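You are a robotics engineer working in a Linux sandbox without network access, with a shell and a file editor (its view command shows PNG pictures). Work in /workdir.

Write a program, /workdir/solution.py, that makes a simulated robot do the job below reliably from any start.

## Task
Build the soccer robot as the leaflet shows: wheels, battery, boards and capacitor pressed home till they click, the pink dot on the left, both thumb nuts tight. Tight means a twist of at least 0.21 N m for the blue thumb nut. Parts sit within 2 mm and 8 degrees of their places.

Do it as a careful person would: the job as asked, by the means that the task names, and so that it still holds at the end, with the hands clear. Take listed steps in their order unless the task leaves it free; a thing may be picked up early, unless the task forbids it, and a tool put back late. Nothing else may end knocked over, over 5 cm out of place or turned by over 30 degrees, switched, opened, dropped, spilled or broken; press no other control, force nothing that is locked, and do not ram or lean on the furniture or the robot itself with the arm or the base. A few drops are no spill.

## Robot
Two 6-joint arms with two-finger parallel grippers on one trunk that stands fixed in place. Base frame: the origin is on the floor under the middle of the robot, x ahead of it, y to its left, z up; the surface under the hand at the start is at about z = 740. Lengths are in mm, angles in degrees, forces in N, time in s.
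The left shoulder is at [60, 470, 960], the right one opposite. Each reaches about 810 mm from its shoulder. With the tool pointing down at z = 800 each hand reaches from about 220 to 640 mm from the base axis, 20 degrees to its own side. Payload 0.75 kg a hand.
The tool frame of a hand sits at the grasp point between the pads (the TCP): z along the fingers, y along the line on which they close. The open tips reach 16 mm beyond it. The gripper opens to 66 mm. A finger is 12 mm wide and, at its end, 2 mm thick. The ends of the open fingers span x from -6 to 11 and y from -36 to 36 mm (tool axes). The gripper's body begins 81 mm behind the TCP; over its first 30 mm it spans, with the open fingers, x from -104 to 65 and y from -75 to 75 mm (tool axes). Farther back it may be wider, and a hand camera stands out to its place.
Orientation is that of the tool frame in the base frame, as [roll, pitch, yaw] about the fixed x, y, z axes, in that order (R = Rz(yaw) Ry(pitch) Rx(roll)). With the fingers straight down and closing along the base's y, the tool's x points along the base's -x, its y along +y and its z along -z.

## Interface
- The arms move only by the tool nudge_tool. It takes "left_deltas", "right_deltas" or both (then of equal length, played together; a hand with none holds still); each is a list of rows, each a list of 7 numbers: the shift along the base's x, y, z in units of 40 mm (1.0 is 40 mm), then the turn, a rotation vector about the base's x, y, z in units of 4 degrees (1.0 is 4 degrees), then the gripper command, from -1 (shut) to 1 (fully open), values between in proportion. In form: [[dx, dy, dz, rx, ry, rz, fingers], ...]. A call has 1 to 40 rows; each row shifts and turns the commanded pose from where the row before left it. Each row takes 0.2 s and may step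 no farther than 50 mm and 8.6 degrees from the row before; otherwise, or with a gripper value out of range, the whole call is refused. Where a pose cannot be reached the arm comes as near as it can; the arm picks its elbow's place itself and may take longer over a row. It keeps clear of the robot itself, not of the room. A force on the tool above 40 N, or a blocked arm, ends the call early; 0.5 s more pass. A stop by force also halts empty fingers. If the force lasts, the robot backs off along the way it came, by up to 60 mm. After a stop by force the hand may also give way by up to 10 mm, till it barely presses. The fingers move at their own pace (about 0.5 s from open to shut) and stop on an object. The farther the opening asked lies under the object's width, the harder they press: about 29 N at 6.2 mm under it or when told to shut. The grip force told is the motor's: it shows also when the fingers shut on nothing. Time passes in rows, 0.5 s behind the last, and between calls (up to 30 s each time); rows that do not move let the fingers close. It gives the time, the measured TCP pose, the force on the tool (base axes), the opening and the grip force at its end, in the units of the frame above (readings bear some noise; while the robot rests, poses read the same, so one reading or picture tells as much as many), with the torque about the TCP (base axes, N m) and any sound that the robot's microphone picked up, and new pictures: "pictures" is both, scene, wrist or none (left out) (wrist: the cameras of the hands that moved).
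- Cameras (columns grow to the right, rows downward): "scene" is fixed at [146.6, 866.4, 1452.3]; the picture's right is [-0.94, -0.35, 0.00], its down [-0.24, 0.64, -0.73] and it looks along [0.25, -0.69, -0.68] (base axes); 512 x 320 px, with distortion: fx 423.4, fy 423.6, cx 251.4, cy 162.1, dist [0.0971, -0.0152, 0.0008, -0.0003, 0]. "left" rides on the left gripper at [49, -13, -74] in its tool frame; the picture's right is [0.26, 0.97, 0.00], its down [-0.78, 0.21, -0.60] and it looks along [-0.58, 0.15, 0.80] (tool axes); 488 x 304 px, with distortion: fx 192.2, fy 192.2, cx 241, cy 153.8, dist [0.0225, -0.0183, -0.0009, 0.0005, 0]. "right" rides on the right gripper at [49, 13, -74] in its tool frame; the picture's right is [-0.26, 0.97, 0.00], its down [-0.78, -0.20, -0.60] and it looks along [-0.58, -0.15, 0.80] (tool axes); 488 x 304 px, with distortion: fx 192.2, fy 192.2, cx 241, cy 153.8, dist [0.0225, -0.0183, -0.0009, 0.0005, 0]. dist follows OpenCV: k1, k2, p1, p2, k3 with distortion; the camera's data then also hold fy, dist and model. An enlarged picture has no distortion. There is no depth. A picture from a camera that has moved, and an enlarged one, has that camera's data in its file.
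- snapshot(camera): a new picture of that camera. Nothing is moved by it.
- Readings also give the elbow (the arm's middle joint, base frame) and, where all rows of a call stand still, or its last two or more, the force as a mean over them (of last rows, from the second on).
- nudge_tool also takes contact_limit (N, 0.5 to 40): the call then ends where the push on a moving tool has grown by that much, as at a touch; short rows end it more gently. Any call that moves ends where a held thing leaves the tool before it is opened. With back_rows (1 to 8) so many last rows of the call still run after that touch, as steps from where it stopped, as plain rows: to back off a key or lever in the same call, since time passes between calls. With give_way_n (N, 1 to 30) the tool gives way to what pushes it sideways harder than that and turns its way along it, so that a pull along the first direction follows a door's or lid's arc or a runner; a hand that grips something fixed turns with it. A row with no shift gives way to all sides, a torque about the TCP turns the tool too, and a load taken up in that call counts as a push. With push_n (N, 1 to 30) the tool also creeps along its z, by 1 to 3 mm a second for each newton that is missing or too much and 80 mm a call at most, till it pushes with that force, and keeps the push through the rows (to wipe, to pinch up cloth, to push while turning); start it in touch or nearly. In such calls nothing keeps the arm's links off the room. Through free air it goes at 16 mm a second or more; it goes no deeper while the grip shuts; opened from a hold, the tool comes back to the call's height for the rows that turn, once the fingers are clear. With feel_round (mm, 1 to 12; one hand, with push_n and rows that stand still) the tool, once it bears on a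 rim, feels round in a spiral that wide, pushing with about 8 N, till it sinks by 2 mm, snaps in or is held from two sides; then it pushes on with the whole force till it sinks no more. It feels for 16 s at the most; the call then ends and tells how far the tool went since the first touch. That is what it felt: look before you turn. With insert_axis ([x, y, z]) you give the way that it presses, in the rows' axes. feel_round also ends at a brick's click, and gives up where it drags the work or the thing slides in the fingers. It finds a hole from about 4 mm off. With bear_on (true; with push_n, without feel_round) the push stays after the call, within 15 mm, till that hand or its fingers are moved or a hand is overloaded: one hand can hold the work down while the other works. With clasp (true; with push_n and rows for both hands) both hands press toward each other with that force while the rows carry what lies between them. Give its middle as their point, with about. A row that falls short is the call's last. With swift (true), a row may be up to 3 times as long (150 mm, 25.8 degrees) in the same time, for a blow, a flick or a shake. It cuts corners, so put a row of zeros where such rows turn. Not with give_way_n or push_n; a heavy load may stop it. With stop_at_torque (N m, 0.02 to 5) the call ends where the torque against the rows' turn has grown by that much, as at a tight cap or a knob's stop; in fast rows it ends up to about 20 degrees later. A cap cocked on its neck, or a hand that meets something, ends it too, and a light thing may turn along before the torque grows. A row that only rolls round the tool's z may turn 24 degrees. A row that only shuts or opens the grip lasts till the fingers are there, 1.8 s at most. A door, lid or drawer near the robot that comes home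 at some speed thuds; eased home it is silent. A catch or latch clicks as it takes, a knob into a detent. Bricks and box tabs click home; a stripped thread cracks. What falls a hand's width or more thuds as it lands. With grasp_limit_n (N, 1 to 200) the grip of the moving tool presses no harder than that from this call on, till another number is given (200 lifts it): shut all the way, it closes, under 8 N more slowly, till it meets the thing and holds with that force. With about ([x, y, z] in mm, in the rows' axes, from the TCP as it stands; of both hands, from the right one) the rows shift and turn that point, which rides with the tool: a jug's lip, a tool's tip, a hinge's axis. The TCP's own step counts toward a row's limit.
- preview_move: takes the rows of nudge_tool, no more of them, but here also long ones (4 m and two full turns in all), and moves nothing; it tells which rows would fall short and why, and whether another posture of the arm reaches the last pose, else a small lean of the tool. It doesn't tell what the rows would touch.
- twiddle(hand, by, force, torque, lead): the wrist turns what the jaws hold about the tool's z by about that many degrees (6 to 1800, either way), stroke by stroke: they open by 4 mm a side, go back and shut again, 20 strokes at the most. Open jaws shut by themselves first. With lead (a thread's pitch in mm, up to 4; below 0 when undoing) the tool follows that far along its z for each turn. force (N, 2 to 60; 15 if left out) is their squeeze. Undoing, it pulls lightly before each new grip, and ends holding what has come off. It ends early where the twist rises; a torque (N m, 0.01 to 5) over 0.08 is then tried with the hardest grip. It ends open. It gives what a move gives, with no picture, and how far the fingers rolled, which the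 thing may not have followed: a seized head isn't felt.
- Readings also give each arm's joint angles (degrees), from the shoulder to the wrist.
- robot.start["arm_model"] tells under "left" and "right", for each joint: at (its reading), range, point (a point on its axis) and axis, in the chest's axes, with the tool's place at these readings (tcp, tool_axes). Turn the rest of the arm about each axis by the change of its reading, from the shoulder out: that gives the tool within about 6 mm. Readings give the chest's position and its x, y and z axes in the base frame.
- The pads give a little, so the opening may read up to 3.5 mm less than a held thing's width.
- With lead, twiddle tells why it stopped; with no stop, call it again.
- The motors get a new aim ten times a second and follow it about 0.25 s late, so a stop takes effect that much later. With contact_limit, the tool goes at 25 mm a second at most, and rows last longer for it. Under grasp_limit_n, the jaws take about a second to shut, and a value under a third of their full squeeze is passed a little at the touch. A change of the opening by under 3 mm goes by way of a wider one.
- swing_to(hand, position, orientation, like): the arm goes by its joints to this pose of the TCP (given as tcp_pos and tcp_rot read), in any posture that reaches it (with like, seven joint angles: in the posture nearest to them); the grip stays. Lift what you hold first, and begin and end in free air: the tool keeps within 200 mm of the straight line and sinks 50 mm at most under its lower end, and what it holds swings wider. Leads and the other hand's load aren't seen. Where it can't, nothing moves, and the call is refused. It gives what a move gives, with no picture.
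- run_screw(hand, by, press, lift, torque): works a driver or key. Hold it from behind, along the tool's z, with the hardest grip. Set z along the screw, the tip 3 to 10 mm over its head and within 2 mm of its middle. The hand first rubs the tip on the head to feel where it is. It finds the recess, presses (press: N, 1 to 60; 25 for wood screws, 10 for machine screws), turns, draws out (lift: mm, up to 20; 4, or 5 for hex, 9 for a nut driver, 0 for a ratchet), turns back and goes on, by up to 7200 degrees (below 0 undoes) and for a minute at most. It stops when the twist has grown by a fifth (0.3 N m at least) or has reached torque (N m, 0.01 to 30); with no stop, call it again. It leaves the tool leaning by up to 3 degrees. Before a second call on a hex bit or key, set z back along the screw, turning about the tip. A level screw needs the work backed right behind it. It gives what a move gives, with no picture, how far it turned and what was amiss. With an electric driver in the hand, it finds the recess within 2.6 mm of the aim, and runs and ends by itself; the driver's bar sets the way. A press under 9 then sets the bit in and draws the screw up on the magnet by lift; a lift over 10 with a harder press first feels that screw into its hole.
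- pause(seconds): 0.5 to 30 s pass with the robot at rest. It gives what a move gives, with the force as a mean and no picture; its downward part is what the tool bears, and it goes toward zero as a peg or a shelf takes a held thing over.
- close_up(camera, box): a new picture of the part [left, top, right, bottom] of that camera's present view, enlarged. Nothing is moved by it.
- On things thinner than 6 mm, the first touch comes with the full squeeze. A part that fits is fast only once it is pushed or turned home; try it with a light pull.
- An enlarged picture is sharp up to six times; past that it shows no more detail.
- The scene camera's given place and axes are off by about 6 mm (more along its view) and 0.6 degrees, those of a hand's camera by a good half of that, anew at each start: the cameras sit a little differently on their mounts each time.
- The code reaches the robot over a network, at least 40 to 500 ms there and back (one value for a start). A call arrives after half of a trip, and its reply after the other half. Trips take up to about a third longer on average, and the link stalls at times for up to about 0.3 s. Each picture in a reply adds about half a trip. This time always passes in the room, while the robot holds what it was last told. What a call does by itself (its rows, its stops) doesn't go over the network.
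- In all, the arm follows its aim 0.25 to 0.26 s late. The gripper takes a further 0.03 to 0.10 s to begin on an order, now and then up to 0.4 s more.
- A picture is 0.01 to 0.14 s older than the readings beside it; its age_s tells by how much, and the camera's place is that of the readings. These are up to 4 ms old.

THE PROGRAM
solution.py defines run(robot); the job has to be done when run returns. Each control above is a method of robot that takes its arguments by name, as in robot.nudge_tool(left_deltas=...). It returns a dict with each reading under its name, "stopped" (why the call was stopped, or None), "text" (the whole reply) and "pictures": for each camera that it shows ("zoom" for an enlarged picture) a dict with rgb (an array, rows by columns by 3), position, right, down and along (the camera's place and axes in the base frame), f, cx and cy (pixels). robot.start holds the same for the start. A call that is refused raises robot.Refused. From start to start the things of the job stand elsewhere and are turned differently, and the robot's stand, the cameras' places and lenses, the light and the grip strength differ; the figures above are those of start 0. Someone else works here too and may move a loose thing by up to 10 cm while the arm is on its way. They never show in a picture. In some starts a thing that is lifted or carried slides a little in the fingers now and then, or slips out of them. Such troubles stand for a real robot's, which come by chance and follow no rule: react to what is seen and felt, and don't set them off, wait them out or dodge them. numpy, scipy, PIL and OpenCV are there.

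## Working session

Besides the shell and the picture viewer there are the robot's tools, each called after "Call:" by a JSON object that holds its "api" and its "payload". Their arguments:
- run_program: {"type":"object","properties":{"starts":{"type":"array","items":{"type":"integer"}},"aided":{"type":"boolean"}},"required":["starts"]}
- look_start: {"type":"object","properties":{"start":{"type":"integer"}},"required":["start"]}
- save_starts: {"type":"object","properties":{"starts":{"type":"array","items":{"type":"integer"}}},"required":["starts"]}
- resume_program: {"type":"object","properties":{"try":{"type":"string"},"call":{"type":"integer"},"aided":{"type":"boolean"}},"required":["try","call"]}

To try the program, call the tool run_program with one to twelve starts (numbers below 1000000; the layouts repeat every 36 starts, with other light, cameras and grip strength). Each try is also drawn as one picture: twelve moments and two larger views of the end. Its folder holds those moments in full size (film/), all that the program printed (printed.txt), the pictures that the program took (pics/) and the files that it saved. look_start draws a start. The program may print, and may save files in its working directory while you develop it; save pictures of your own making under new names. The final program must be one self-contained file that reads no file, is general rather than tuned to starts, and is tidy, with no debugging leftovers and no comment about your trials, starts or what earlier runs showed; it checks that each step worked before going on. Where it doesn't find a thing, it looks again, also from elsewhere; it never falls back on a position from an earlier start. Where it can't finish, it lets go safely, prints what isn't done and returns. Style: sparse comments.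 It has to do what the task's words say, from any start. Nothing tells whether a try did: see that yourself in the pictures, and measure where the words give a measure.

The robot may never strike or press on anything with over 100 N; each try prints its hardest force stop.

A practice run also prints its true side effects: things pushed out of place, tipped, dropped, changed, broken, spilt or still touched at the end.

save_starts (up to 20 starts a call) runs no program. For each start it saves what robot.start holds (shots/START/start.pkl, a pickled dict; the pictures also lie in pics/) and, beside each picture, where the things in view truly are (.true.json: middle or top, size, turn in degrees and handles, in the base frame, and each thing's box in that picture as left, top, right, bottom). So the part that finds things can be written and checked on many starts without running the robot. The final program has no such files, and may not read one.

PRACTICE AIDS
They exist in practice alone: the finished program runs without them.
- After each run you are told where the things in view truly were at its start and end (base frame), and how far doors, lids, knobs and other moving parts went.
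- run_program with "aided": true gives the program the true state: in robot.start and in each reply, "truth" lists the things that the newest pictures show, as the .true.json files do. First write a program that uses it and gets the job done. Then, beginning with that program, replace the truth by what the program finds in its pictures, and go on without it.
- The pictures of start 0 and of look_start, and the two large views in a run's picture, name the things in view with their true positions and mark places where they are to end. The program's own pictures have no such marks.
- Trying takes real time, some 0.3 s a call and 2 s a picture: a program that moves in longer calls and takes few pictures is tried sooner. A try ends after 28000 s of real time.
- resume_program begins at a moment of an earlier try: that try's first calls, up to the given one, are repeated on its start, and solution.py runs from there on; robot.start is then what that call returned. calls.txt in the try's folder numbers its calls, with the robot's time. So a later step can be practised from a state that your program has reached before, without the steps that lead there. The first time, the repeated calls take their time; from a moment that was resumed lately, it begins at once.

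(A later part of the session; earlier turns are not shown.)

```bash
cd /workdir; ls; wc -l dev/{kin,vis,parts,arm,plan,find,job,trace,cfg,t7}.py; cat mk go
```

```text
__pycache__
dev
dev_bak1
dev_bak2
dev_bak3
go
lg
mk
pics
py
runs
shots
sm
solution.py
start0
tl
v
    95 dev/kin.py
   369 dev/vis.py
   263 dev/parts.py
   285 dev/arm.py
   473 dev/plan.py
   274 dev/find.py
   920 dev/job.py
    91 dev/trace.py
     1 dev/cfg.py
    18 dev/t7.py
  2789 total
#!/bin/bash
cd /workdir/dev; cat kin.py vis.py parts.py arm.py plan.py $(ls find.py 2>/dev/null) job.py trace.py "$@" > ../solution.py; python3 -m py_compile ../solution.py
#!/bin/bash
# go LAST [RUN CALL]
cd /workdir; if [ -n "$2" ]; then R="'$(ls -d /workdir/runs/$2*)/s$(printf %04d $3).pkl'"; else R=None; fi
echo "RESUME, LAST, MOST, T_CAP = $R, '$1', ${MOST:-4}, ${CAP:-70}" > dev/cfg.py; ./mk cfg.py t7.py
```

```bash
cd /workdir; cat dev/find.py
```

```text
# ---------------------------------------------------------------- finding things in wide pictures

TINTS = ('other', 'table', 'yellow', 'orange', 'red', 'green', 'blue', 'pink', 'pale', 'dark', 'finger')


def tints(view):
    """The rough colour of each pixel, judged beside the colour of the table."""
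    if not hasattr(view, 'tint'):
        uv = np.mgrid[:view.size[1], :view.size[0]][::-1].transpose(1, 2, 0)
        fingers = np.isfinite(render(view, [(fingers_shape(round(view.width, 1)), view.tool)], uv[::4, ::4].reshape(-1, 2))[0])
        fingers = cv2.dilate(cv2.resize(fingers.reshape(uv[::4, ::4].shape[:2]).astype(np.uint8), view.size), np.ones((13, 13))) > 0
        x, y, _ = landing(view, uv[::4, ::4], TABLE).transpose(2, 0, 1)
        top = view.smooth(1.)[::4, ::4][(np.abs(x - 470) < 170) & (np.abs(y) < 480) & ~fingers[::4, ::4]] + 4
        top = top[top[:, 1] > 0.6 * np.percentile(top[:, 1], 60)] if len(top) > 300 else COLOURS[:1, :3]
        blueness = top[:, 2] / top[:, 0]
        table = np.median(top[np.abs(np.log(blueness / np.percentile(blueness, 75))) < 0.08], 0)
        view.rgb = (view.rgb * (COLOURS[0, :3] / table)).clip(0, 255).astype(np.uint8)
        View.smooth.cache_clear()
        r, g, b = np.log(view.smooth(1.) + 8).transpose(2, 0, 1)
        rules = {'table': (np.abs(b - r - 0.38) < 0.17) & (np.abs(g - r - 0.17) < 0.1) & (g > 4.1) & (g < 5.2),
                 'yellow': (g - b > 0.2) & (r - g > -0.12) & (r - g < 0.42) & (r > 4),
                 'orange': (r - g >= 0.42) & (g - b > 0.2), 'red': (r - g > 0.25) & (np.abs(g - b) <= 0.2) & (r - b > 0.15),
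                 'green': (g - r > 0.25) & (g - b > 0.05), 'blue': (b - r > 0.62) & (b - g > 0.3),
                 'pink': (r - g > 0.35) & (b - g > 0.25), 'pale': (r > 5.05) & (np.abs(b - r) < 0.2) & (np.abs(g - r) < 0.15),
                 'dark': np.maximum(r, b) < 4.1, 'finger': fingers}
        view.tint = np.zeros(r.shape, np.uint8)
        for name in ('dark', *(n for n in rules if n != 'dark')):
            view.tint[rules[name]] = TINTS.index(name)
    return view.tint


# For each kind: how many there are, the height of its usual stand, and its telltale patches (tint, a tint beside it,
# least and most area in mm2, the patch's middle).
MARKS = {'deck': (1, 14, [('yellow', 'green', 30, 300, (5, -42.5, 8)), ('green', 'green', 3000, 30000, (8, 0, 0))]),
         'bar': (1, 10, [('pink', 'dark', 200, 900, (0, 34, 8)), ('dark', 'dark', 3500, 10000, (0, 0, 4))]),
         'wheel': (4, 0, [('yellow', 'yellow', 700, 3500, (0, 0, 8))]), 'battery': (1, 0, [('orange', 'orange', 400, 5000, (0, 0, 15))]),
         'nut': (2, 0, [('blue', 'blue', 200, 1100, (0, 0, 11))]), 'solenoid': (1, 0, [('red', 'red', 30, 1500, (-31, 0, 14))]),
         'motor': (4, 0, [('yellow', 'yellow', 20, 650, (0, 0, 17))]), 'red': (1, 3, [('red', 'red', 25, 2400, (0, 0, 36))]),
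         'blue': (1, 3, [('blue', 'blue', 15, 1700, (0, 0, 36))]),
         'spacer': (2, 0, [('pale', 'pale', 70, 400, (0, 0, 40)), ('pale', 'pale', 150, 1000, (0, 0, 20))]),
         'capacitor': (1, 2, [('dark', 'dark', 25, 1600, (0, 0, 32)), ('pale', 'dark', 60, 400, (0, 0, 45))])}
# Where the upper face bears screws or lettering that the other faces lack, and the tint round them.
BADGES = {'wheel': (np.c_[polygon(6.5, 36), np.full(36, 14)], 'yellow'),
          'battery': (np.mgrid[-9:10:3, -24:25:3, 26:27].reshape(3, -1).T, 'orange')}
LID = np.c_[polygon(7, 12), np.full(12, CAN.hi[2])]
AXIAL = ('motor', 'spacer', 'nut', 'capacitor')


def landing(view, uv, height):
    rays, eye = view.rays(uv), view.T[:3, 3]
    return eye + rays * ((height - eye[2]) / np.minimum(rays[..., 2], -1e-3))[..., None]


def lookup(view, image, P, outside):
    uv = view.project(P)
    x, y = np.clip(uv, 0, view.size - 1).round().astype(int).T
    return np.where(view.inside(uv, 0), image[y, x], outside)


def tinted(view, P, *names):
    """Which points show one of these tints; those outside the picture count as behind a finger."""
    return np.isin(lookup(view, tints(view), P, TINTS.index('finger')), [TINTS.index(n) for n in names])


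def in_reach(P):
    return (P[..., 0] > 170) & (np.hypot(P[..., 0] - 60, np.abs(P[..., 1]) - 470) < 800) & (np.abs(P[..., 1]) < 680)


def covered(view, things):
    """For the pixels that these things hide, and a narrow rim, how far off their far side is; 0 elsewhere."""
    far = np.zeros(view.size[::-1], np.float32)
    for t in things:
        P = apply(t.T, t.kind.points)
        uv = view.project(P)
        inside = view.inside(uv, 0)
        np.maximum.at(far, tuple(uv[inside].round().astype(int).T[::-1]), np.linalg.norm(P[inside] - view.T[:3, 3], axis=1))
    return cv2.dilate(far, cv2.getStructuringElement(cv2.MORPH_ELLIPSE, (11, 11)))


def patches(view, hidden, tint, beside, least, most):
    near = cv2.dilate((tints(view) == TINTS.index(beside)).astype(np.uint8), np.ones((21, 21)))
    mask = cv2.morphologyEx(near * ((tints(view) == TINTS.index(tint)) & ~hidden), cv2.MORPH_CLOSE, np.ones((3, 3)))
    _, _, stats, uv = cv2.connectedComponentsWithStats(mask)
    rays, P = view.rays(uv[1:]), landing(view, uv[1:], TABLE + 20)
    area = stats[1:, 4] * (((P - view.T[:3, 3]) @ view.T[:3, 2]) / view.f) ** 2 * (rays @ view.T[:3, 2]) / np.sqrt(np.maximum(-rays[:, 2], .1))
    return uv[1:][(area > least) & (area < most) & (rays[:, 2] < -0.5) & in_reach(P)]


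def neighbours(view, things, p):
    """The fingers, and the things that stand near the line of sight to p."""
    way = unit(p - view.T[:3, 3])
    return [(fingers_shape(round(view.width, 1)), view.tool)] + [
        (t.kind.shape, t.T) for t in things if np.linalg.norm(np.cross(t.centre - p, way)) < t.kind.shape.radius + 70]


def showing(views, p, first=None):
    """The pictures in which the point is not behind a finger, the nearest first."""
    ring = p + np.c_[polygon(14, 6), np.zeros(6)]
    clear = [v for v in views if v is first or tinted(v, ring, 'finger').sum() < 2 and unit(p - v.T[:3, 3])[2] < -0.45]
    return sorted(clear, key=lambda v: np.linalg.norm(p - v.T[:3, 3]) / v.f * (v is not first))


def badge(view, kind, T):
    """How much the marks on the upper face speak for this pose."""
    if kind.name not in BADGES or T[2, 2] < 0.8:
        return 0
    points, tint = BADGES[kind.name]
    red, _, blue = view.at(view.project(apply(T, points)), 0.5).T
    return 25 * np.clip(((blue > 0.55 * red).mean() - 0.1) / 0.08, -1, 1) * (not tinted(view, apply(T, points), 'finger').any())


def looks(kind, T):
    """The shape to look for; the turn of a standing capacitor's plug is told later."""
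    return CAN if kind.name == 'capacitor' and T[2, 2] > 0.9 else kind.shape


def confirm(views, things, kind, T, slack):
    """Follow a guess through the pictures that show it. Gives the pose, the share of edges found and their weight."""
    shape, cov, places, tally, bonus, caps = looks(kind, T), spread(slack), [], [], 0, []
    for view in views:
        others = neighbours(view, things, apply(T, shape.mid))
        found, share, tight = fit([view], shape, T, others, cov, 4.5 + shape.radius / 25 * (not tally))
        total = Edges(view, shape, found, others).weight.sum()
        if total > 10:
            tally.append((share, total))
            if share > 0.45:
                T, cov = found, tight + spread((2, 2, 1.5, .5, .5, 1))
                places.append(apply(T, shape.mid))
                bonus += badge(view, kind, T)
                caps.append(shape is CAN and tinted(view, apply(T, LID), 'pale').mean() > 0.7)
        if len(tally) == 1 and share < 0.4:
            break
    if not places:
        return T, 0., 0.
    share, total = np.array(tally).T
    surety = (share @ total + 0.3 * 15) / (total.sum() + 15) - 0.12 * (len(tally) < 2) + 0.12 * np.mean(caps)
    return pose(np.mean(places, 0) - places[-1]) @ T, surety, (share - 0.45) @ total + bonus


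def explain(views, things, kind, view, uv, anchor, supports):
    """The pose of a part of this kind that best explains a patch, as confirm gives it."""
    guesses, shape = [], kind.shape
    for rest in kind.rests:
        axial = abs(rest[2, 2]) > 0.9 and kind.name in AXIAL
        for yaw in (0, 7.5, 15) if kind.name == 'wheel' else range(0, 1 if axial else 360, 10 if shape.radius > 60 else 15):
            T = spin(Z, yaw) @ rest
            for height in supports:
                p = landing(view, uv, height + apply(T, anchor)[2])
                U = pose(p - apply(T, anchor)) @ T
                pixel = np.linalg.norm(p - view.T[:3, 3]) / view.f
                e = Edges(view, looks(kind, U), U, neighbours(view, (), p), max(3., shape.radius / pixel / 14), 100)
                shift, score = e.shift(U, (10 + shape.radius / 6) / pixel)
                guesses.append((score, pose(landing(view, uv + shift, p[2]) - p) @ U))
    best, tried = (None, 0., -np.inf), []
    for _, T in sorted(guesses, key=lambda g: -g[0]):
        if len(tried) < 5 and all(np.linalg.norm(misfit(kind, T, U)[3:]) > 25 or abs(T[2, 3] - U[2, 3]) > 14 or T[2, 2] * U[2, 2] < -0.5 for U in tried):
            tried.append(T)
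            tilt = 6 if kind.name == 'deck' else 3
            found = confirm(showing(views, apply(T, shape.mid), view)[:4], things, kind, T, (5, 5, 6, tilt, tilt, 8))
            best = max(best, found, key=lambda f: f[2])
    return best


def settled(kind, T):
    """The pose put flat on the table if it nearly is, and how far it may be off."""
    for rest in kind.rests:
        level = nudged(T, np.r_[0, 0, 0, np.degrees(np.cross(T[:3, :3] @ rest[2, :3], Z))], apply(T, kind.shape.mid))
        if kind.name in AXIAL and abs(rest[2, 2]) < 0.5:
            level = nudged(T, np.r_[0, 0, 0, np.degrees(np.cross(T[:3, 2], unit(T[:3, 2] * (1, 1, 0))))], apply(T, kind.shape.mid))
        elif level[2, :3] @ rest[2, :3] < 0.99:
            continue
        sink = TABLE + apply(rest, kind.shape.mid)[2] - apply(T, kind.shape.mid)[2]
        if np.linalg.norm(rotvec(level @ inv(T))) < 4 and sink > -2.5 and kind.name not in SOCKETS:
            return pose(Z * sink) @ level, (4, 4, 1.5, .5, .5, 5)
    return T, (4, 4, 3, 3, 3, 5)


def clashes(kind, T, thing):
    """Whether a part at T would take up the room of this thing."""
    centre, core = apply(T, kind.shape.mid), 0.3 * (kind.shape.hi - kind.shape.lo).min()
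    return np.linalg.norm(centre - thing.centre) < 12 or np.linalg.norm(apply(thing.T, thing.kind.points) - centre, axis=1).min() < core


def detect(views, things, name, wanted, anywhere=False, fresh=None, most=60):
    """Up to so many parts of a kind that the known things (the chassis first) do not account for, starting from the fresh views."""
    kind, found, seeds = KINDS[name], [], []
    _, stand, marks = MARKS[name]
    for view in fresh or views:
        hidden = covered(view, [t for t in things if not (anywhere and t.fitted)]) > 0
        for k, (*patch, anchor) in enumerate(marks):
            for uv in patches(view, hidden, *patch):
                p = landing(view, uv, TABLE + 20)
                seeds.append((np.linalg.norm(p - view.T[:3, 3]) + 1000 * k, view, uv, anchor, p))
    for _, view, uv, anchor, p in sorted(seeds, key=lambda s: s[0])[:most]:
        sure = [T for T, share, _ in found if share > 0.68]
        if len(sure) >= wanted:
            break
        if any(np.linalg.norm(view.project(apply(T, kind.shape.mid)) - uv) < kind.shape.radius for T in sure):
            continue
        supports = [TABLE + stand, *[TABLE] * bool(anywhere and stand > 8)]
        if anywhere and np.linalg.norm((landing(view, uv, things[0].T[2, 3] + 30) - things[0].centre)[:2]) < 110:
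            supports += [things[0].T[2, 3] + h for h in (2, 20, 36, 56, 76)]
        T, share, weight = explain(views, things, kind, view, uv, anchor, supports)
        trace('seed', name, p, share, weight)
        if share > 0.52 and not any(clashes(kind, T, t) for t in things[1:]):
            rivals = [f for f in found if np.linalg.norm(apply(f[0], kind.shape.mid) - apply(T, kind.shape.mid)) < 17]
            found = [f for f in found if not any(f is r for r in rivals)] + [max([*rivals, (T, share, weight)], key=lambda f: f[2])]
    return [Thing(kind, *settled(kind, T), share) for T, share, _ in sorted(found, key=lambda f: -f[1])[:wanted]]


def keyed(views, things, T):
    """The capacitor's pose with its turn told by its plug and by the lettering over its key."""
    shape, turns = KINDS['capacitor'].shape, np.arange(0, 360, 3)
    label = np.mgrid[-10.9:-10:1, -5.5:5.6:0.25, 29.5:32.6:0.5].reshape(3, -1).T
    score = np.zeros(len(turns))
    for view in views:
        others = neighbours(view, things, apply(T, shape.mid))
        U, share, _ = fit([view], CAN, T, others, (4, 4, 3, 1, 1, 1), 4, 6)
        U = nudged(U, np.r_[0, 0, 0, -U[:3, 2] * (rotvec(U @ inv(T)) @ U[:3, 2])], U[:3, 3])
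        grey = view.smooth(0.7).mean(2)
        size = int(2 * view.f / np.linalg.norm(U[:3, 3] - view.T[:3, 3])) | 1
        ink = cv2.morphologyEx(grey, cv2.MORPH_TOPHAT, np.ones((size, size))) > 22
        for k, a in enumerate(turns if share > 0.4 else ()):
            W = U @ spin(Z, a)
            e = Edges(view, shape, W, others)
            if len(e.P):
                *_, offset, quality = e.search(W, 3., 1.)
                score[k] += (e.weight * (((quality > 0.2) & (np.abs(offset) < 1.6)) - 0.45))[e.P[:, 2] < 11.9].sum()
            facing = np.clip(3 * (unit(view.T[:3, 3] - apply(W, label[0])) @ -W[:3, 0] - 0.2), 0, 1)
            score[k] += facing * 60 * (lookup(view, ink, apply(W, label), False).mean() - 0.12)
    score = score + (np.roll(score, 1) + np.roll(score, -1)) / 2
    k = score.argmax()
    a, b, c = np.roll(score, 1 - k)[:3]
    trace('note', 'keyed', turns[k], b, score[np.abs((turns - turns[k] + 180) % 360 - 180) > 25].max())
    return T @ spin(Z, turns[k] + 1.5 * (a - c) / min(a - 2 * b + c, -1e-6))


def spot_chassis(views):
    """The picture that shows the chassis best and its pose there, for arms whose errors are not known yet."""
    kind, seeds, best = KINDS['chassis'], [], (None, None, 0.5)
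    grid = np.mgrid[200:800:6, -500:500:6, TABLE + PLATE:TABLE + PLATE + 1].transpose(1, 2, 3, 0)[:, :, 0]
    r = 6 * np.hypot(*np.mgrid[-24:25, -24:25])
    for view in views:
        plate, table = (tinted(view, grid.reshape(-1, 3), *names).reshape(grid.shape[:2]) * 1. for names in (('other', 'pale', 'dark'), ('table',)))
        disc, ring = (cv2.filter2D(a, -1, k / k.sum(), borderType=cv2.BORDER_CONSTANT) for a, k in ((plate, r < 80), (table, (r > 105) & (r < 140))))
        score = disc ** 4 * ring
        seeds.append((score.max(), view, grid.reshape(-1, 3)[score.argmax()]))
    for _, view, p in sorted(seeds, key=lambda s: -s[0]):
        T, share, _ = explain([view], (), kind, view, view.project(p), (5, 0, 0), [TABLE + PLATE - 4])
        best = max(best, (view, T, share), key=lambda b: b[2])
        if share > 0.6:
            break
    return best[:2]


def carve(views, things):
    """Points on whatever stands on the table besides these things, and places where the table is bare."""
    grid = np.mgrid[170:900:6, -700:700:6, TABLE:TABLE + 1].transpose(1, 2, 3, 0)[:, :, 0]
    P = grid.reshape(-1, 3)
    bare = np.any([tinted(v, P, 'table') for v in views], 0).reshape(grid.shape[:2]).astype(np.uint8)
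    _, labels, stats, _ = cv2.connectedComponentsWithStats(cv2.erode(bare, np.ones((3, 3))))
    top = cv2.fillConvexPoly(0 * bare, cv2.convexHull(cv2.findNonZero((labels == 1 + stats[1:, 4].argmax()).astype(np.uint8))), 1)
    standing = (cv2.erode(top, np.ones((3, 3))) > 0).ravel() & in_reach(P) & ~np.all([tinted(v, P, 'finger') for v in views], 0)
    clear = [cv2.erode(np.where(tints(v) == TINTS.index('table'), 1e4, covered(v, things) + 3), np.ones((3, 3))) for v in views]
    layers = []
    for z in range(3, 220, 6):
        Q = P[standing] + z * Z
        standing[standing] = ~np.any([lookup(v, far, Q, 0) > np.linalg.norm(Q - v.T[:3, 3], axis=1) for v, far in zip(views, clear)], 0)
        standing = cv2.morphologyEx(standing.reshape(bare.shape).astype(np.uint8), cv2.MORPH_OPEN, np.ones((2, 1))).ravel() & standing > 0
        layers.append(standing.reshape(bare.shape).astype(np.uint8))
    shells = [P[(layer > cv2.erode(above, np.ones((3, 3)))).ravel()] + (3 + 6 * k) * Z for k, (layer, above) in enumerate(zip(layers, layers[1:] + [0 * bare]))]
    return np.vstack(shells), grid[::2, ::2][cv2.erode(bare & top, np.ones((9, 9)))[::2, ::2] > 0][:, :2]
```

```bash
cd /workdir; sed -n 1,330p dev/job.py
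```

```text
# ---------------------------------------------------------------- the work

# Places (x, y, z), yaw and tilt of the left hand from which its camera takes in the table; the last four are spares.
OVERVIEWS = ((330, 530, 1070, -90, 0), (330, 460, 1070, -120, -20), (555, 390, 1070, -120, -20), (555, 530, 1070, -90, -10),
             (465, 180, 1020, 30, -20), (330, 180, 1070, -30, -10), (375, 250, 1070, -90, -20),
             (510, 250, 1070, 60, 12), (240, 180, 1070, 0, 12), (300, 330, 1000, -30, 0), (450, 400, 1000, 0, 0))
CLICKS = ('wheel', 'battery', 'capacitor', 'blue', 'red')
LANDMARKS = ('motor', 'deck', 'solenoid', 'battery', 'bar')
# Twists (N m) on a thumb nut: one that shows that it is down, the least that is asked, and one that leaves no doubt.
SEATED, TIGHT, FIRM = 0.13, 0.21, 0.33
# How a part may have moved between the pads: its swing and its shifts along the tool's x and z.
SLIPS = [(a, 0, 0) for a in (0, 10, -10, 22, -22, 38, -38)] + [(0, x, 0) for x in (11, -11, 22, -22)] + [(0, 0, 10), (0, 0, 20)]
# The angle by which a nut surely runs free once it is on its rod.
FREE_RUN = 1980
# How far short of its seat a part that does not click may be let go.
LET_GO = {'solenoid': 4, 'motor': 9, 'deck': 12, 'spacer': 45, 'bar': 10, 'nut': 6}


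class Lost(Trouble):
    """The part is not in the hand, or not where it was."""


class Missing(Trouble):
    """Trying again cannot help."""


class Shifted(Trouble):
    """The chassis is not where it was."""


def overview_pose(side, spot):
    x, y, z, yaw, tilt = spot
    k = 1 if side == 'left' else -1
    return pose((x, k * y, z), turn(Z * k * yaw) @ turn(-Y * tilt) @ DOWN)


def box_round(thing, T=None, margin=0.):
    shape = thing.kind.shape
    corners = np.array(np.meshgrid(*np.c_[shape.lo - margin, shape.hi + margin])).reshape(3, -1).T
    return apply(thing.T if T is None else T, corners)


def in_place(thing, T, doubt):
    off = misfit(thing.kind, thing.T, T)
    return np.linalg.norm(off[:3] * (1, 1, 0.3 if thing.kind.name == 'nut' else 1)) < 1.3 + 0.7 * doubt and np.linalg.norm(off[3:]) < 4 + 2 * doubt


def bias(view, p):
    """Covariance of what no fit can tell: edges that lie a little off the model's put a thing nearer or farther."""
    sight = np.r_[p - view.T[:3, 3], 0, 0, 0]
    return spread([0.25] * 6) + np.outer(sight, sight) / 110 ** 2


class Job:
    def __init__(self, robot):
        self.robot, self.world, self.searches, self.just_found = robot, World(), [], False
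        self.troubles = Trouble, robot.Refused, ValueError
        self.arms = {side: Arm(robot, side) for side in SIDES}
        for side in SIDES:
            self.arms[side].partner = self.arms[OTHER[side]]

    # ---- moving

    def route(self, arm, goal):
        """Joint readings that lead to the goal clear of everything, lifted as far as that takes."""
        world, side, other = self.world, arm.side, arm.partner
        points = np.vstack(world.around(SHOULDER[side], 1100, world.carried))
        tall = thin(points[points[:, 2] > TABLE + 60], 20)
        borne = apply(other.T @ inv(other.hold.grip), other.held.kind.points) if other.held else points[:0]
        points = thin(np.vstack([points, borne, apply(other.T, gripper(other.side, 66).points)]), 7)
        bodies = [(gripper(side, opened(max(arm.width, 33 * arm.grip + 33), 1)), EYE)]
        if arm.held:
            bodies.append((arm.held.kind.bounds, inv(arm.hold.grip)))

        def room(q):
            T = fk(side, q + arm.offsets)
            near = points[np.abs(points - T[:3, 3]).max(1) < 270]
            gaps = [min(clearance(shape, T @ H, near), apply(T @ H, shape.tips)[:, 2].min() - TABLE) for shape, H in bodies]
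            return min(*gaps, limb_gap(side, q, tall), arms_gap(side, q + arm.offsets, other.side, other.q + other.offsets) / 3)

        ends = np.array([arm.q, goal])
        apart = np.abs(np.diff(ends, axis=0)[0]) @ (8, 8, 5, 3, 3, 1.2)
        s = (1 - np.cos(np.linspace(0, np.pi, int(apart / 45) + 4)))[:, None] / 2
        floor = np.minimum(10, np.minimum(room(arm.q) - 1 + s * apart / 12, room(goal) - 1 + (1 - s) * apart / 12))[:, 0]
        best = -np.inf, None
        for lift, draw in ((0, 0), (30, 0), (70, 0), (120, 30), (180, 80), (120, 150), (250, 150)):
            path = ends[0] + s * (ends[1] - ends[0])
            if lift:
                u = np.linspace(0, 1, len(s))
                for k in range(1, len(s) - 1):
                    path[k, :3] = raised(side, path[k], *np.multiply((lift, draw), min(1, 3.5 * u[k], 3.5 - 3.5 * u[k])))
            gap = min(room(q) - f for q, f in zip(path[1:-1], floor[1:-1]))
            best = max(best, (gap, path), key=lambda b: b[0])
            if gap >= 0:
                break
        trace('route', side, best[0], lift, len(s))
        if best[0] < -6:
            raise Trouble('no free way for the %s arm' % side)
        return best[1][1:]

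    def travel(self, arm, G):
        q = arm.aim(G)
        if np.isnan(q).any():
            raise Trouble('a pose is out of reach')
        if arm.adrift:
            arm.anchor()
        arm.follow(self.route(arm, q))
        self.check(arm)
        if np.linalg.norm(arm.miss(G) / (9, 9, 9, 1.3, 1.3, 1.3)) > 1:
            trace('note', 'anchoring', arm.miss(G))
            arm.anchor()
            arm.follow([q])
            self.check(arm)

    def check(self, arm):
        stopped, thing = arm.reply['stopped'], arm.held
        if arm.way_out and 'snap' in arm.heard:
            return
        if thing and (arm.width < max(arm.hold.width - 9, 0.4 * arm.hold.width - 1.5) or 'left the tool' in str(stopped) and arm.width < arm.hold.width - 1):
            self.drop(arm)
        if stopped:
            raise Trouble('the %s arm was stopped: %s' % (arm.side, stopped))

    def drop(self, arm):
        thing, arm.held = arm.held, None
        self.world.lose(thing, arm.T[:3, 3])
        raise Lost('the %s slipped out' % thing.kind.name)

    def rest(self, arm):
        k = 1 if arm.side == 'left' else -1
        if k * arm.T[1, 3] < 420 or arm.T[2, 3] < 930:
            self.travel(arm, pose((380, 470 * k, 980), DOWN))

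    # ---- seeing

    def scenery(self, view, *without):
        things = [(t.kind.shape, t.T) for t in self.world.things if t not in without and t is not self.world.carried]
        for arm in self.arms.values():
            things.append((fingers_shape(round(arm.width, 1)), view.tool if arm is view.arm else arm.T))
            if arm is not view.arm:
                things.append((palm(arm.side), arm.T))
            if arm.held and arm.held not in without:
                things.append((arm.held.kind.shape, arm.T @ inv(arm.hold.grip)))
        eye, ahead = view.T[:3, 3], view.rays(view.size / 2)
        cone = np.arctan(np.linalg.norm(view.size) / 2 / view.f)
        return [(shape, T) for shape, T in things for to in [apply(T, shape.mid) - eye]
                if np.arccos(unit(to) @ ahead) < cone + np.arcsin(min(1, shape.radius / np.linalg.norm(to)))]

    def find(self, view, thing, slack, hunt, T=None, fix=EYE):
        """Like locate, for a part that is looked for at T, with the rest of the scene moved by fix."""
        T = thing.T if T is None else T
        others = [(shape, U if U is view.tool else fix @ U) for shape, U in self.scenery(view, thing)]
        found, share, cov = locate(view, thing.kind.shape, T, others, slack, hunt, spins=(0, 7.5, -7.5) if thing.kind.name == 'wheel' else (0,))
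        trace('find', view, [(thing.kind.shape, found)], others, share, found, T, cov)
        return found, share, cov

    def sight(self, view, fix=EYE, *without):
        """The correction that lays the assembly as it is known on the one in this picture, or None, and its covariance."""
        chassis = self.world.chassis
        riders = [t for t in self.world.things if t.fitted and t.kind.name in LANDMARKS and t not in without]
        others = [(shape, U if U is view.tool else fix @ U) for shape, U in self.scenery(view, chassis, *riders)]
        T, share, cov = locate(view, chassis.kind.shape, fix @ chassis.T, others, (2, 2, 2, .6, .6, .8), 9,
                               [(t.kind.shape, inv(chassis.T) @ t.T) for t in riders])
        trace('sight', view, [(t.kind.shape, T @ inv(chassis.T) @ t.T) for t in (chassis, *riders)], others, share, T, chassis.T, cov)
        return T @ inv(chassis.T) if share > 0.6 else None, cov

    def grope(self, arm, view, tool, fix=EYE, doubt=0):
        """Look for the held part where the hand at tool should have it. It may have swung or slid between the pads."""
        thing, T, pads = arm.held, tool @ inv(arm.hold.grip), apply(tool, (PAD, 0, TIP - 4))
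        lever = carried(np.eye(3), apply(T, thing.kind.shape.mid) - pads)
        slack = lever @ spread((1.5, .4, 1.5, 1, 4, 1), tool) @ lever.T + spread((0, 0, 0, 0, 0, 5 * (thing.kind.name == 'capacitor')), T) + doubt
        best, top = (T, 0.35, slack), 0.42
        for swung, across, along in SLIPS:
            start = nudged(T, np.r_[tool[:3, :3] @ (across, 0, along), swung * tool[:3, 1]], pads)
            found = self.find(view, thing, slack, 8, start, fix)
            score = found[1] - abs(swung) / 200 - np.hypot(across, along) / 110 - 0.05 * any((swung, across, along))
            if score > top:
                best, top = found, score
            if best[1] > 0.6:
                break
        return best

    def feel(self, arm, view, fix=EYE):
        """Measure how the part sits in the hand. Gives the covariance of that."""
        T, share, cov = self.grope(arm, view, view.tool, fix)
        arm.hold = arm.hold._replace(grip=inv(T) @ view.tool)
        if share < 0.4 and arm.width < 1:
            self.drop(arm)
        return cov

    def viewpoints(self, point, tilts, distance):
        """Arm, tool pose and direction of view for the easy poses from which a free hand sees this point."""
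        points = thin(np.vstack(self.world.around(point, 500)), 8)
        for arm in (a for a in self.arms.values() if not a.held):
            for yaw, tilt, roll in np.array(np.meshgrid(range(-120, 121, 20), tilts, (0, 60, -60))).reshape(3, -1).T:
                G = self.view_pose(arm, point, yaw, tilt, roll, distance)
                q, eye = ik(arm.side, G), (G @ arm.camera)[:3, 3]
                if strain(q) < 4 and G[2, 3] > TABLE + 60 and clearance(gripper(arm.side, 66), G, points) > 11 and limb_gap(arm.side, q, points) > 15:
                    way, along = unit(point - eye), (point - points) @ unit(point - eye)
                    blocked = ((np.linalg.norm(np.cross(points - point, way), axis=1) < 14) & (along > 35)).sum()
                    yield strain(q) / 3 + abs(roll) / 90 + min(blocked, 12) / 3, arm, G, way

    def glances(self, point, radius, tilts, distance, count):
        """Close pictures of a place from directions as different as can be had."""
        options, ways = list(self.viewpoints(point, tilts, distance)), []
        while options and len(ways) < count:
            _, arm, G, way = min(options, key=lambda o: o[0] + 6 * max([o[3] @ w for w in ways], default=0))
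            options = [o for o in options if o[3] @ way < 0.94]
            try:
                self.rest(arm.partner)
                arm.grip = 1.
                self.travel(arm, G)
            except Lost:
                raise
            except Trouble:
                continue
            ways.append(way)
            arm.send([arm.cmd])
            yield arm.look(point + radius * np.vstack([np.eye(3), -np.eye(3)]))

    def study(self, thing):
        """Take a closer look at a part whose pose is in doubt."""
        world, name = self.world, thing.kind.name
        views = list(self.glances(thing.centre, thing.kind.shape.radius + 14, (30, 45, 60), 230, 4 if name == 'capacitor' else 3))
        others = [t for t in world.things if t is not thing]
        T, share, _ = confirm(views, others, thing.kind, thing.T, (4, 4, 3, 3, 3, 5))
        found = detect(views, others, name, 1, thing.centre[2] > TABLE + 42, most=10) + [Thing(thing.kind, *settled(thing.kind, T), share)]
        found = max((t for t in found if np.linalg.norm(t.centre - thing.centre) < 30), key=lambda t: t.surety)
        trace('note', 'studied', name, len(views), '%.2f %.2f' % (share, found.surety), misfit(found.kind, thing.T, found.T))
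        if found.surety > 0.5:
            thing.T, thing.slack = found.T, found.slack
        if name == 'capacitor':
            thing.T, thing.slack = keyed(views, others, thing.T), (*thing.slack[:5], 1 if thing.T[2, 2] > 0.9 else 4)
        thing.studied = True
        if found.surety <= 0.5 and len(views) > 1:
            world.lose(thing, thing.centre)
            world.doubted[name] = [thing] if found.surety > 0.3 else []
            raise Lost('the %s is not where it was' % name)

    def search(self, name):
        """Look for missing parts of a kind, first round where one was last known. A doubtful sighting counts only if there is no other."""
        world, views, doubted = self.world, [], self.world.doubted.pop(name, [])
        near = np.r_[world.last_seen.get(name, world.chassis.centre)[:2], TABLE]

        def remoteness(option):
            p = apply(inv(overview_pose(*option) @ self.arms[option[0]].camera), near)
            return np.linalg.norm(p) + 500 * np.linalg.norm(np.maximum(np.abs(p[:2] / max(p[2], 1) - (0, -0.5)) - (0.9, 0.15), 0))
        for side, spot in sorted(((side, spot) for side in SIDES for spot in OVERVIEWS), key=remoteness):
            views.append(self.overview(side, spot))
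            found = detect(views[-8:], world.things + doubted, name, world.missing(name), True, views[-2:], 12) if len(views) > 1 else []
            found = [t for t in found if t.surety > 0.7 - 0.025 * len(views)]
            if found:
                trace('note', 'refound', name, len(views), *[(t.centre, round(t.surety, 2), t.T[2, :3]) for t in found])
                world.things += found
                taken = cKDTree(np.vstack([apply(t.T, t.kind.points) for t in found]))
                world.clutter = world.clutter[taken.query(world.clutter)[0] > 10]
                return
        world.things += doubted

    def relocate(self):
        """Find the chassis anew, with all that is on it."""
        world, chassis = self.world, self.world.chassis
        built = [t for t in world.things if t.fitted]
        for arm in self.arms.values():
            self.rest(arm)
        for view in self.glances(chassis.centre, 125, (20, 35), 290, 3):
            riders = [(t.kind.shape, inv(chassis.T) @ t.T) for t in built if t.kind.name in LANDMARKS]
            T, share, _ = locate(view, chassis.kind.shape, chassis.T, self.scenery(view, *built), (8, 8, 4, 3, 3, 4), 35, riders, (0, 8, -8, 16, -16))
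            trace('note', 'relocated', share, misfit(chassis.kind, chassis.T, T))
            if share > 0.6:
                move = T @ inv(chassis.T)
                for t in built:
                    t.T = move @ t.T
                self.just_found = True
                return

    # ---- taking

    def take(self, thing, hold):
        arm, kind = self.arms[hold.side], thing.kind
        self.rest(arm.partner)
        G = hold.part @ hold.grip
        arm.grip = 1.
        thing.failed.append(hold)
        self.travel(arm, back(G, STANDOFF))
        for distance, slack in ((22, thing.slack), (0, np.multiply(thing.slack, (.4, .4, .6, .7, .7, .4)))):
            T, share, _ = self.find(arm.look(box_round(thing, margin=3 * slack[0])), thing, slack, 3 * slack[0])
            if share < 0.45:
                self.world.lose(thing, thing.centre)
                raise Lost('the %s is not where it was' % kind.name)
            G, thing.T = nudged(G, misfit(kind, thing.T, T), thing.centre), T
            arm.grip = opened(hold.width) / 33 - 1
            arm.line(back(G, distance), pace=10)
            self.check(arm)
        if np.linalg.norm(arm.miss(G)[:3]) < 9:
            arm.settle(G, 1.8, tries=2)
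        if np.linalg.norm(arm.miss(G)[:3]) > 4.5:
            tips = gripper(arm.side, opened(hold.width)).points
            self.world.clutter = np.vstack([self.world.clutter, apply(arm.T @ pose(4 * Z), tips[tips[:, 2] > 5])])
            arm.adrift = True
            raise Trouble('something keeps the hand from the %s' % kind.name)
        arm.fingers(0)
        trace('note', 'gripped', kind.name, arm.width, hold.width, arm.miss(G))
        if abs(arm.width - hold.width + 1.5) > 4.5:
            thing.studied, thing.surety = False, 0
            raise Trouble('the %s is not in the grip' % kind.name)
        arm.held = self.world.carried = thing
        aligning = np.degrees(np.cross(thing.T[:3, :3] @ hold.grip[:3, 1], G[:3, 1]))
        aligning -= thing.T[:3, 2] * (aligning @ thing.T[:3, 2]) * (kind.name == 'capacitor')
        T = nudged(thing.T, np.r_[0, 0, 0, aligning], apply(G, (PAD, 0, TIP - 4)))
        arm.hold = hold._replace(grip=inv(T) @ G @ pose(apply(inv(G), arm.T[:3, 3]) * (1, 0, 1)))
        (way, stroke), thing.exit = thing.exit, (Z, 37)
        thing.failed.pop()
        arm.line(pose(way * (stroke + 8)) @ arm.T, pace=10, free=False)
        self.check(arm)
        self.feel(arm, arm.look(box_round(thing, arm.T @ inv(arm.hold.grip), 6)))

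    def hand_over(self, giver, taker_hold):
        thing, taker = giver.held, self.arms[taker_hold.side]
        cost, T = meeting(self.world, thing.kind, giver.hold, taker_hold, True)
        thing.failed.append(taker_hold)
        if T is None:
            raise Trouble('the hands cannot meet')
        self.rest(taker)
        self.travel(giver, T @ giver.hold.grip)
        taker.grip = 1.
        self.travel(taker, back(T @ taker_hold.grip, STANDOFF))
        view = giver.look(box_round(thing, T, 10))
```

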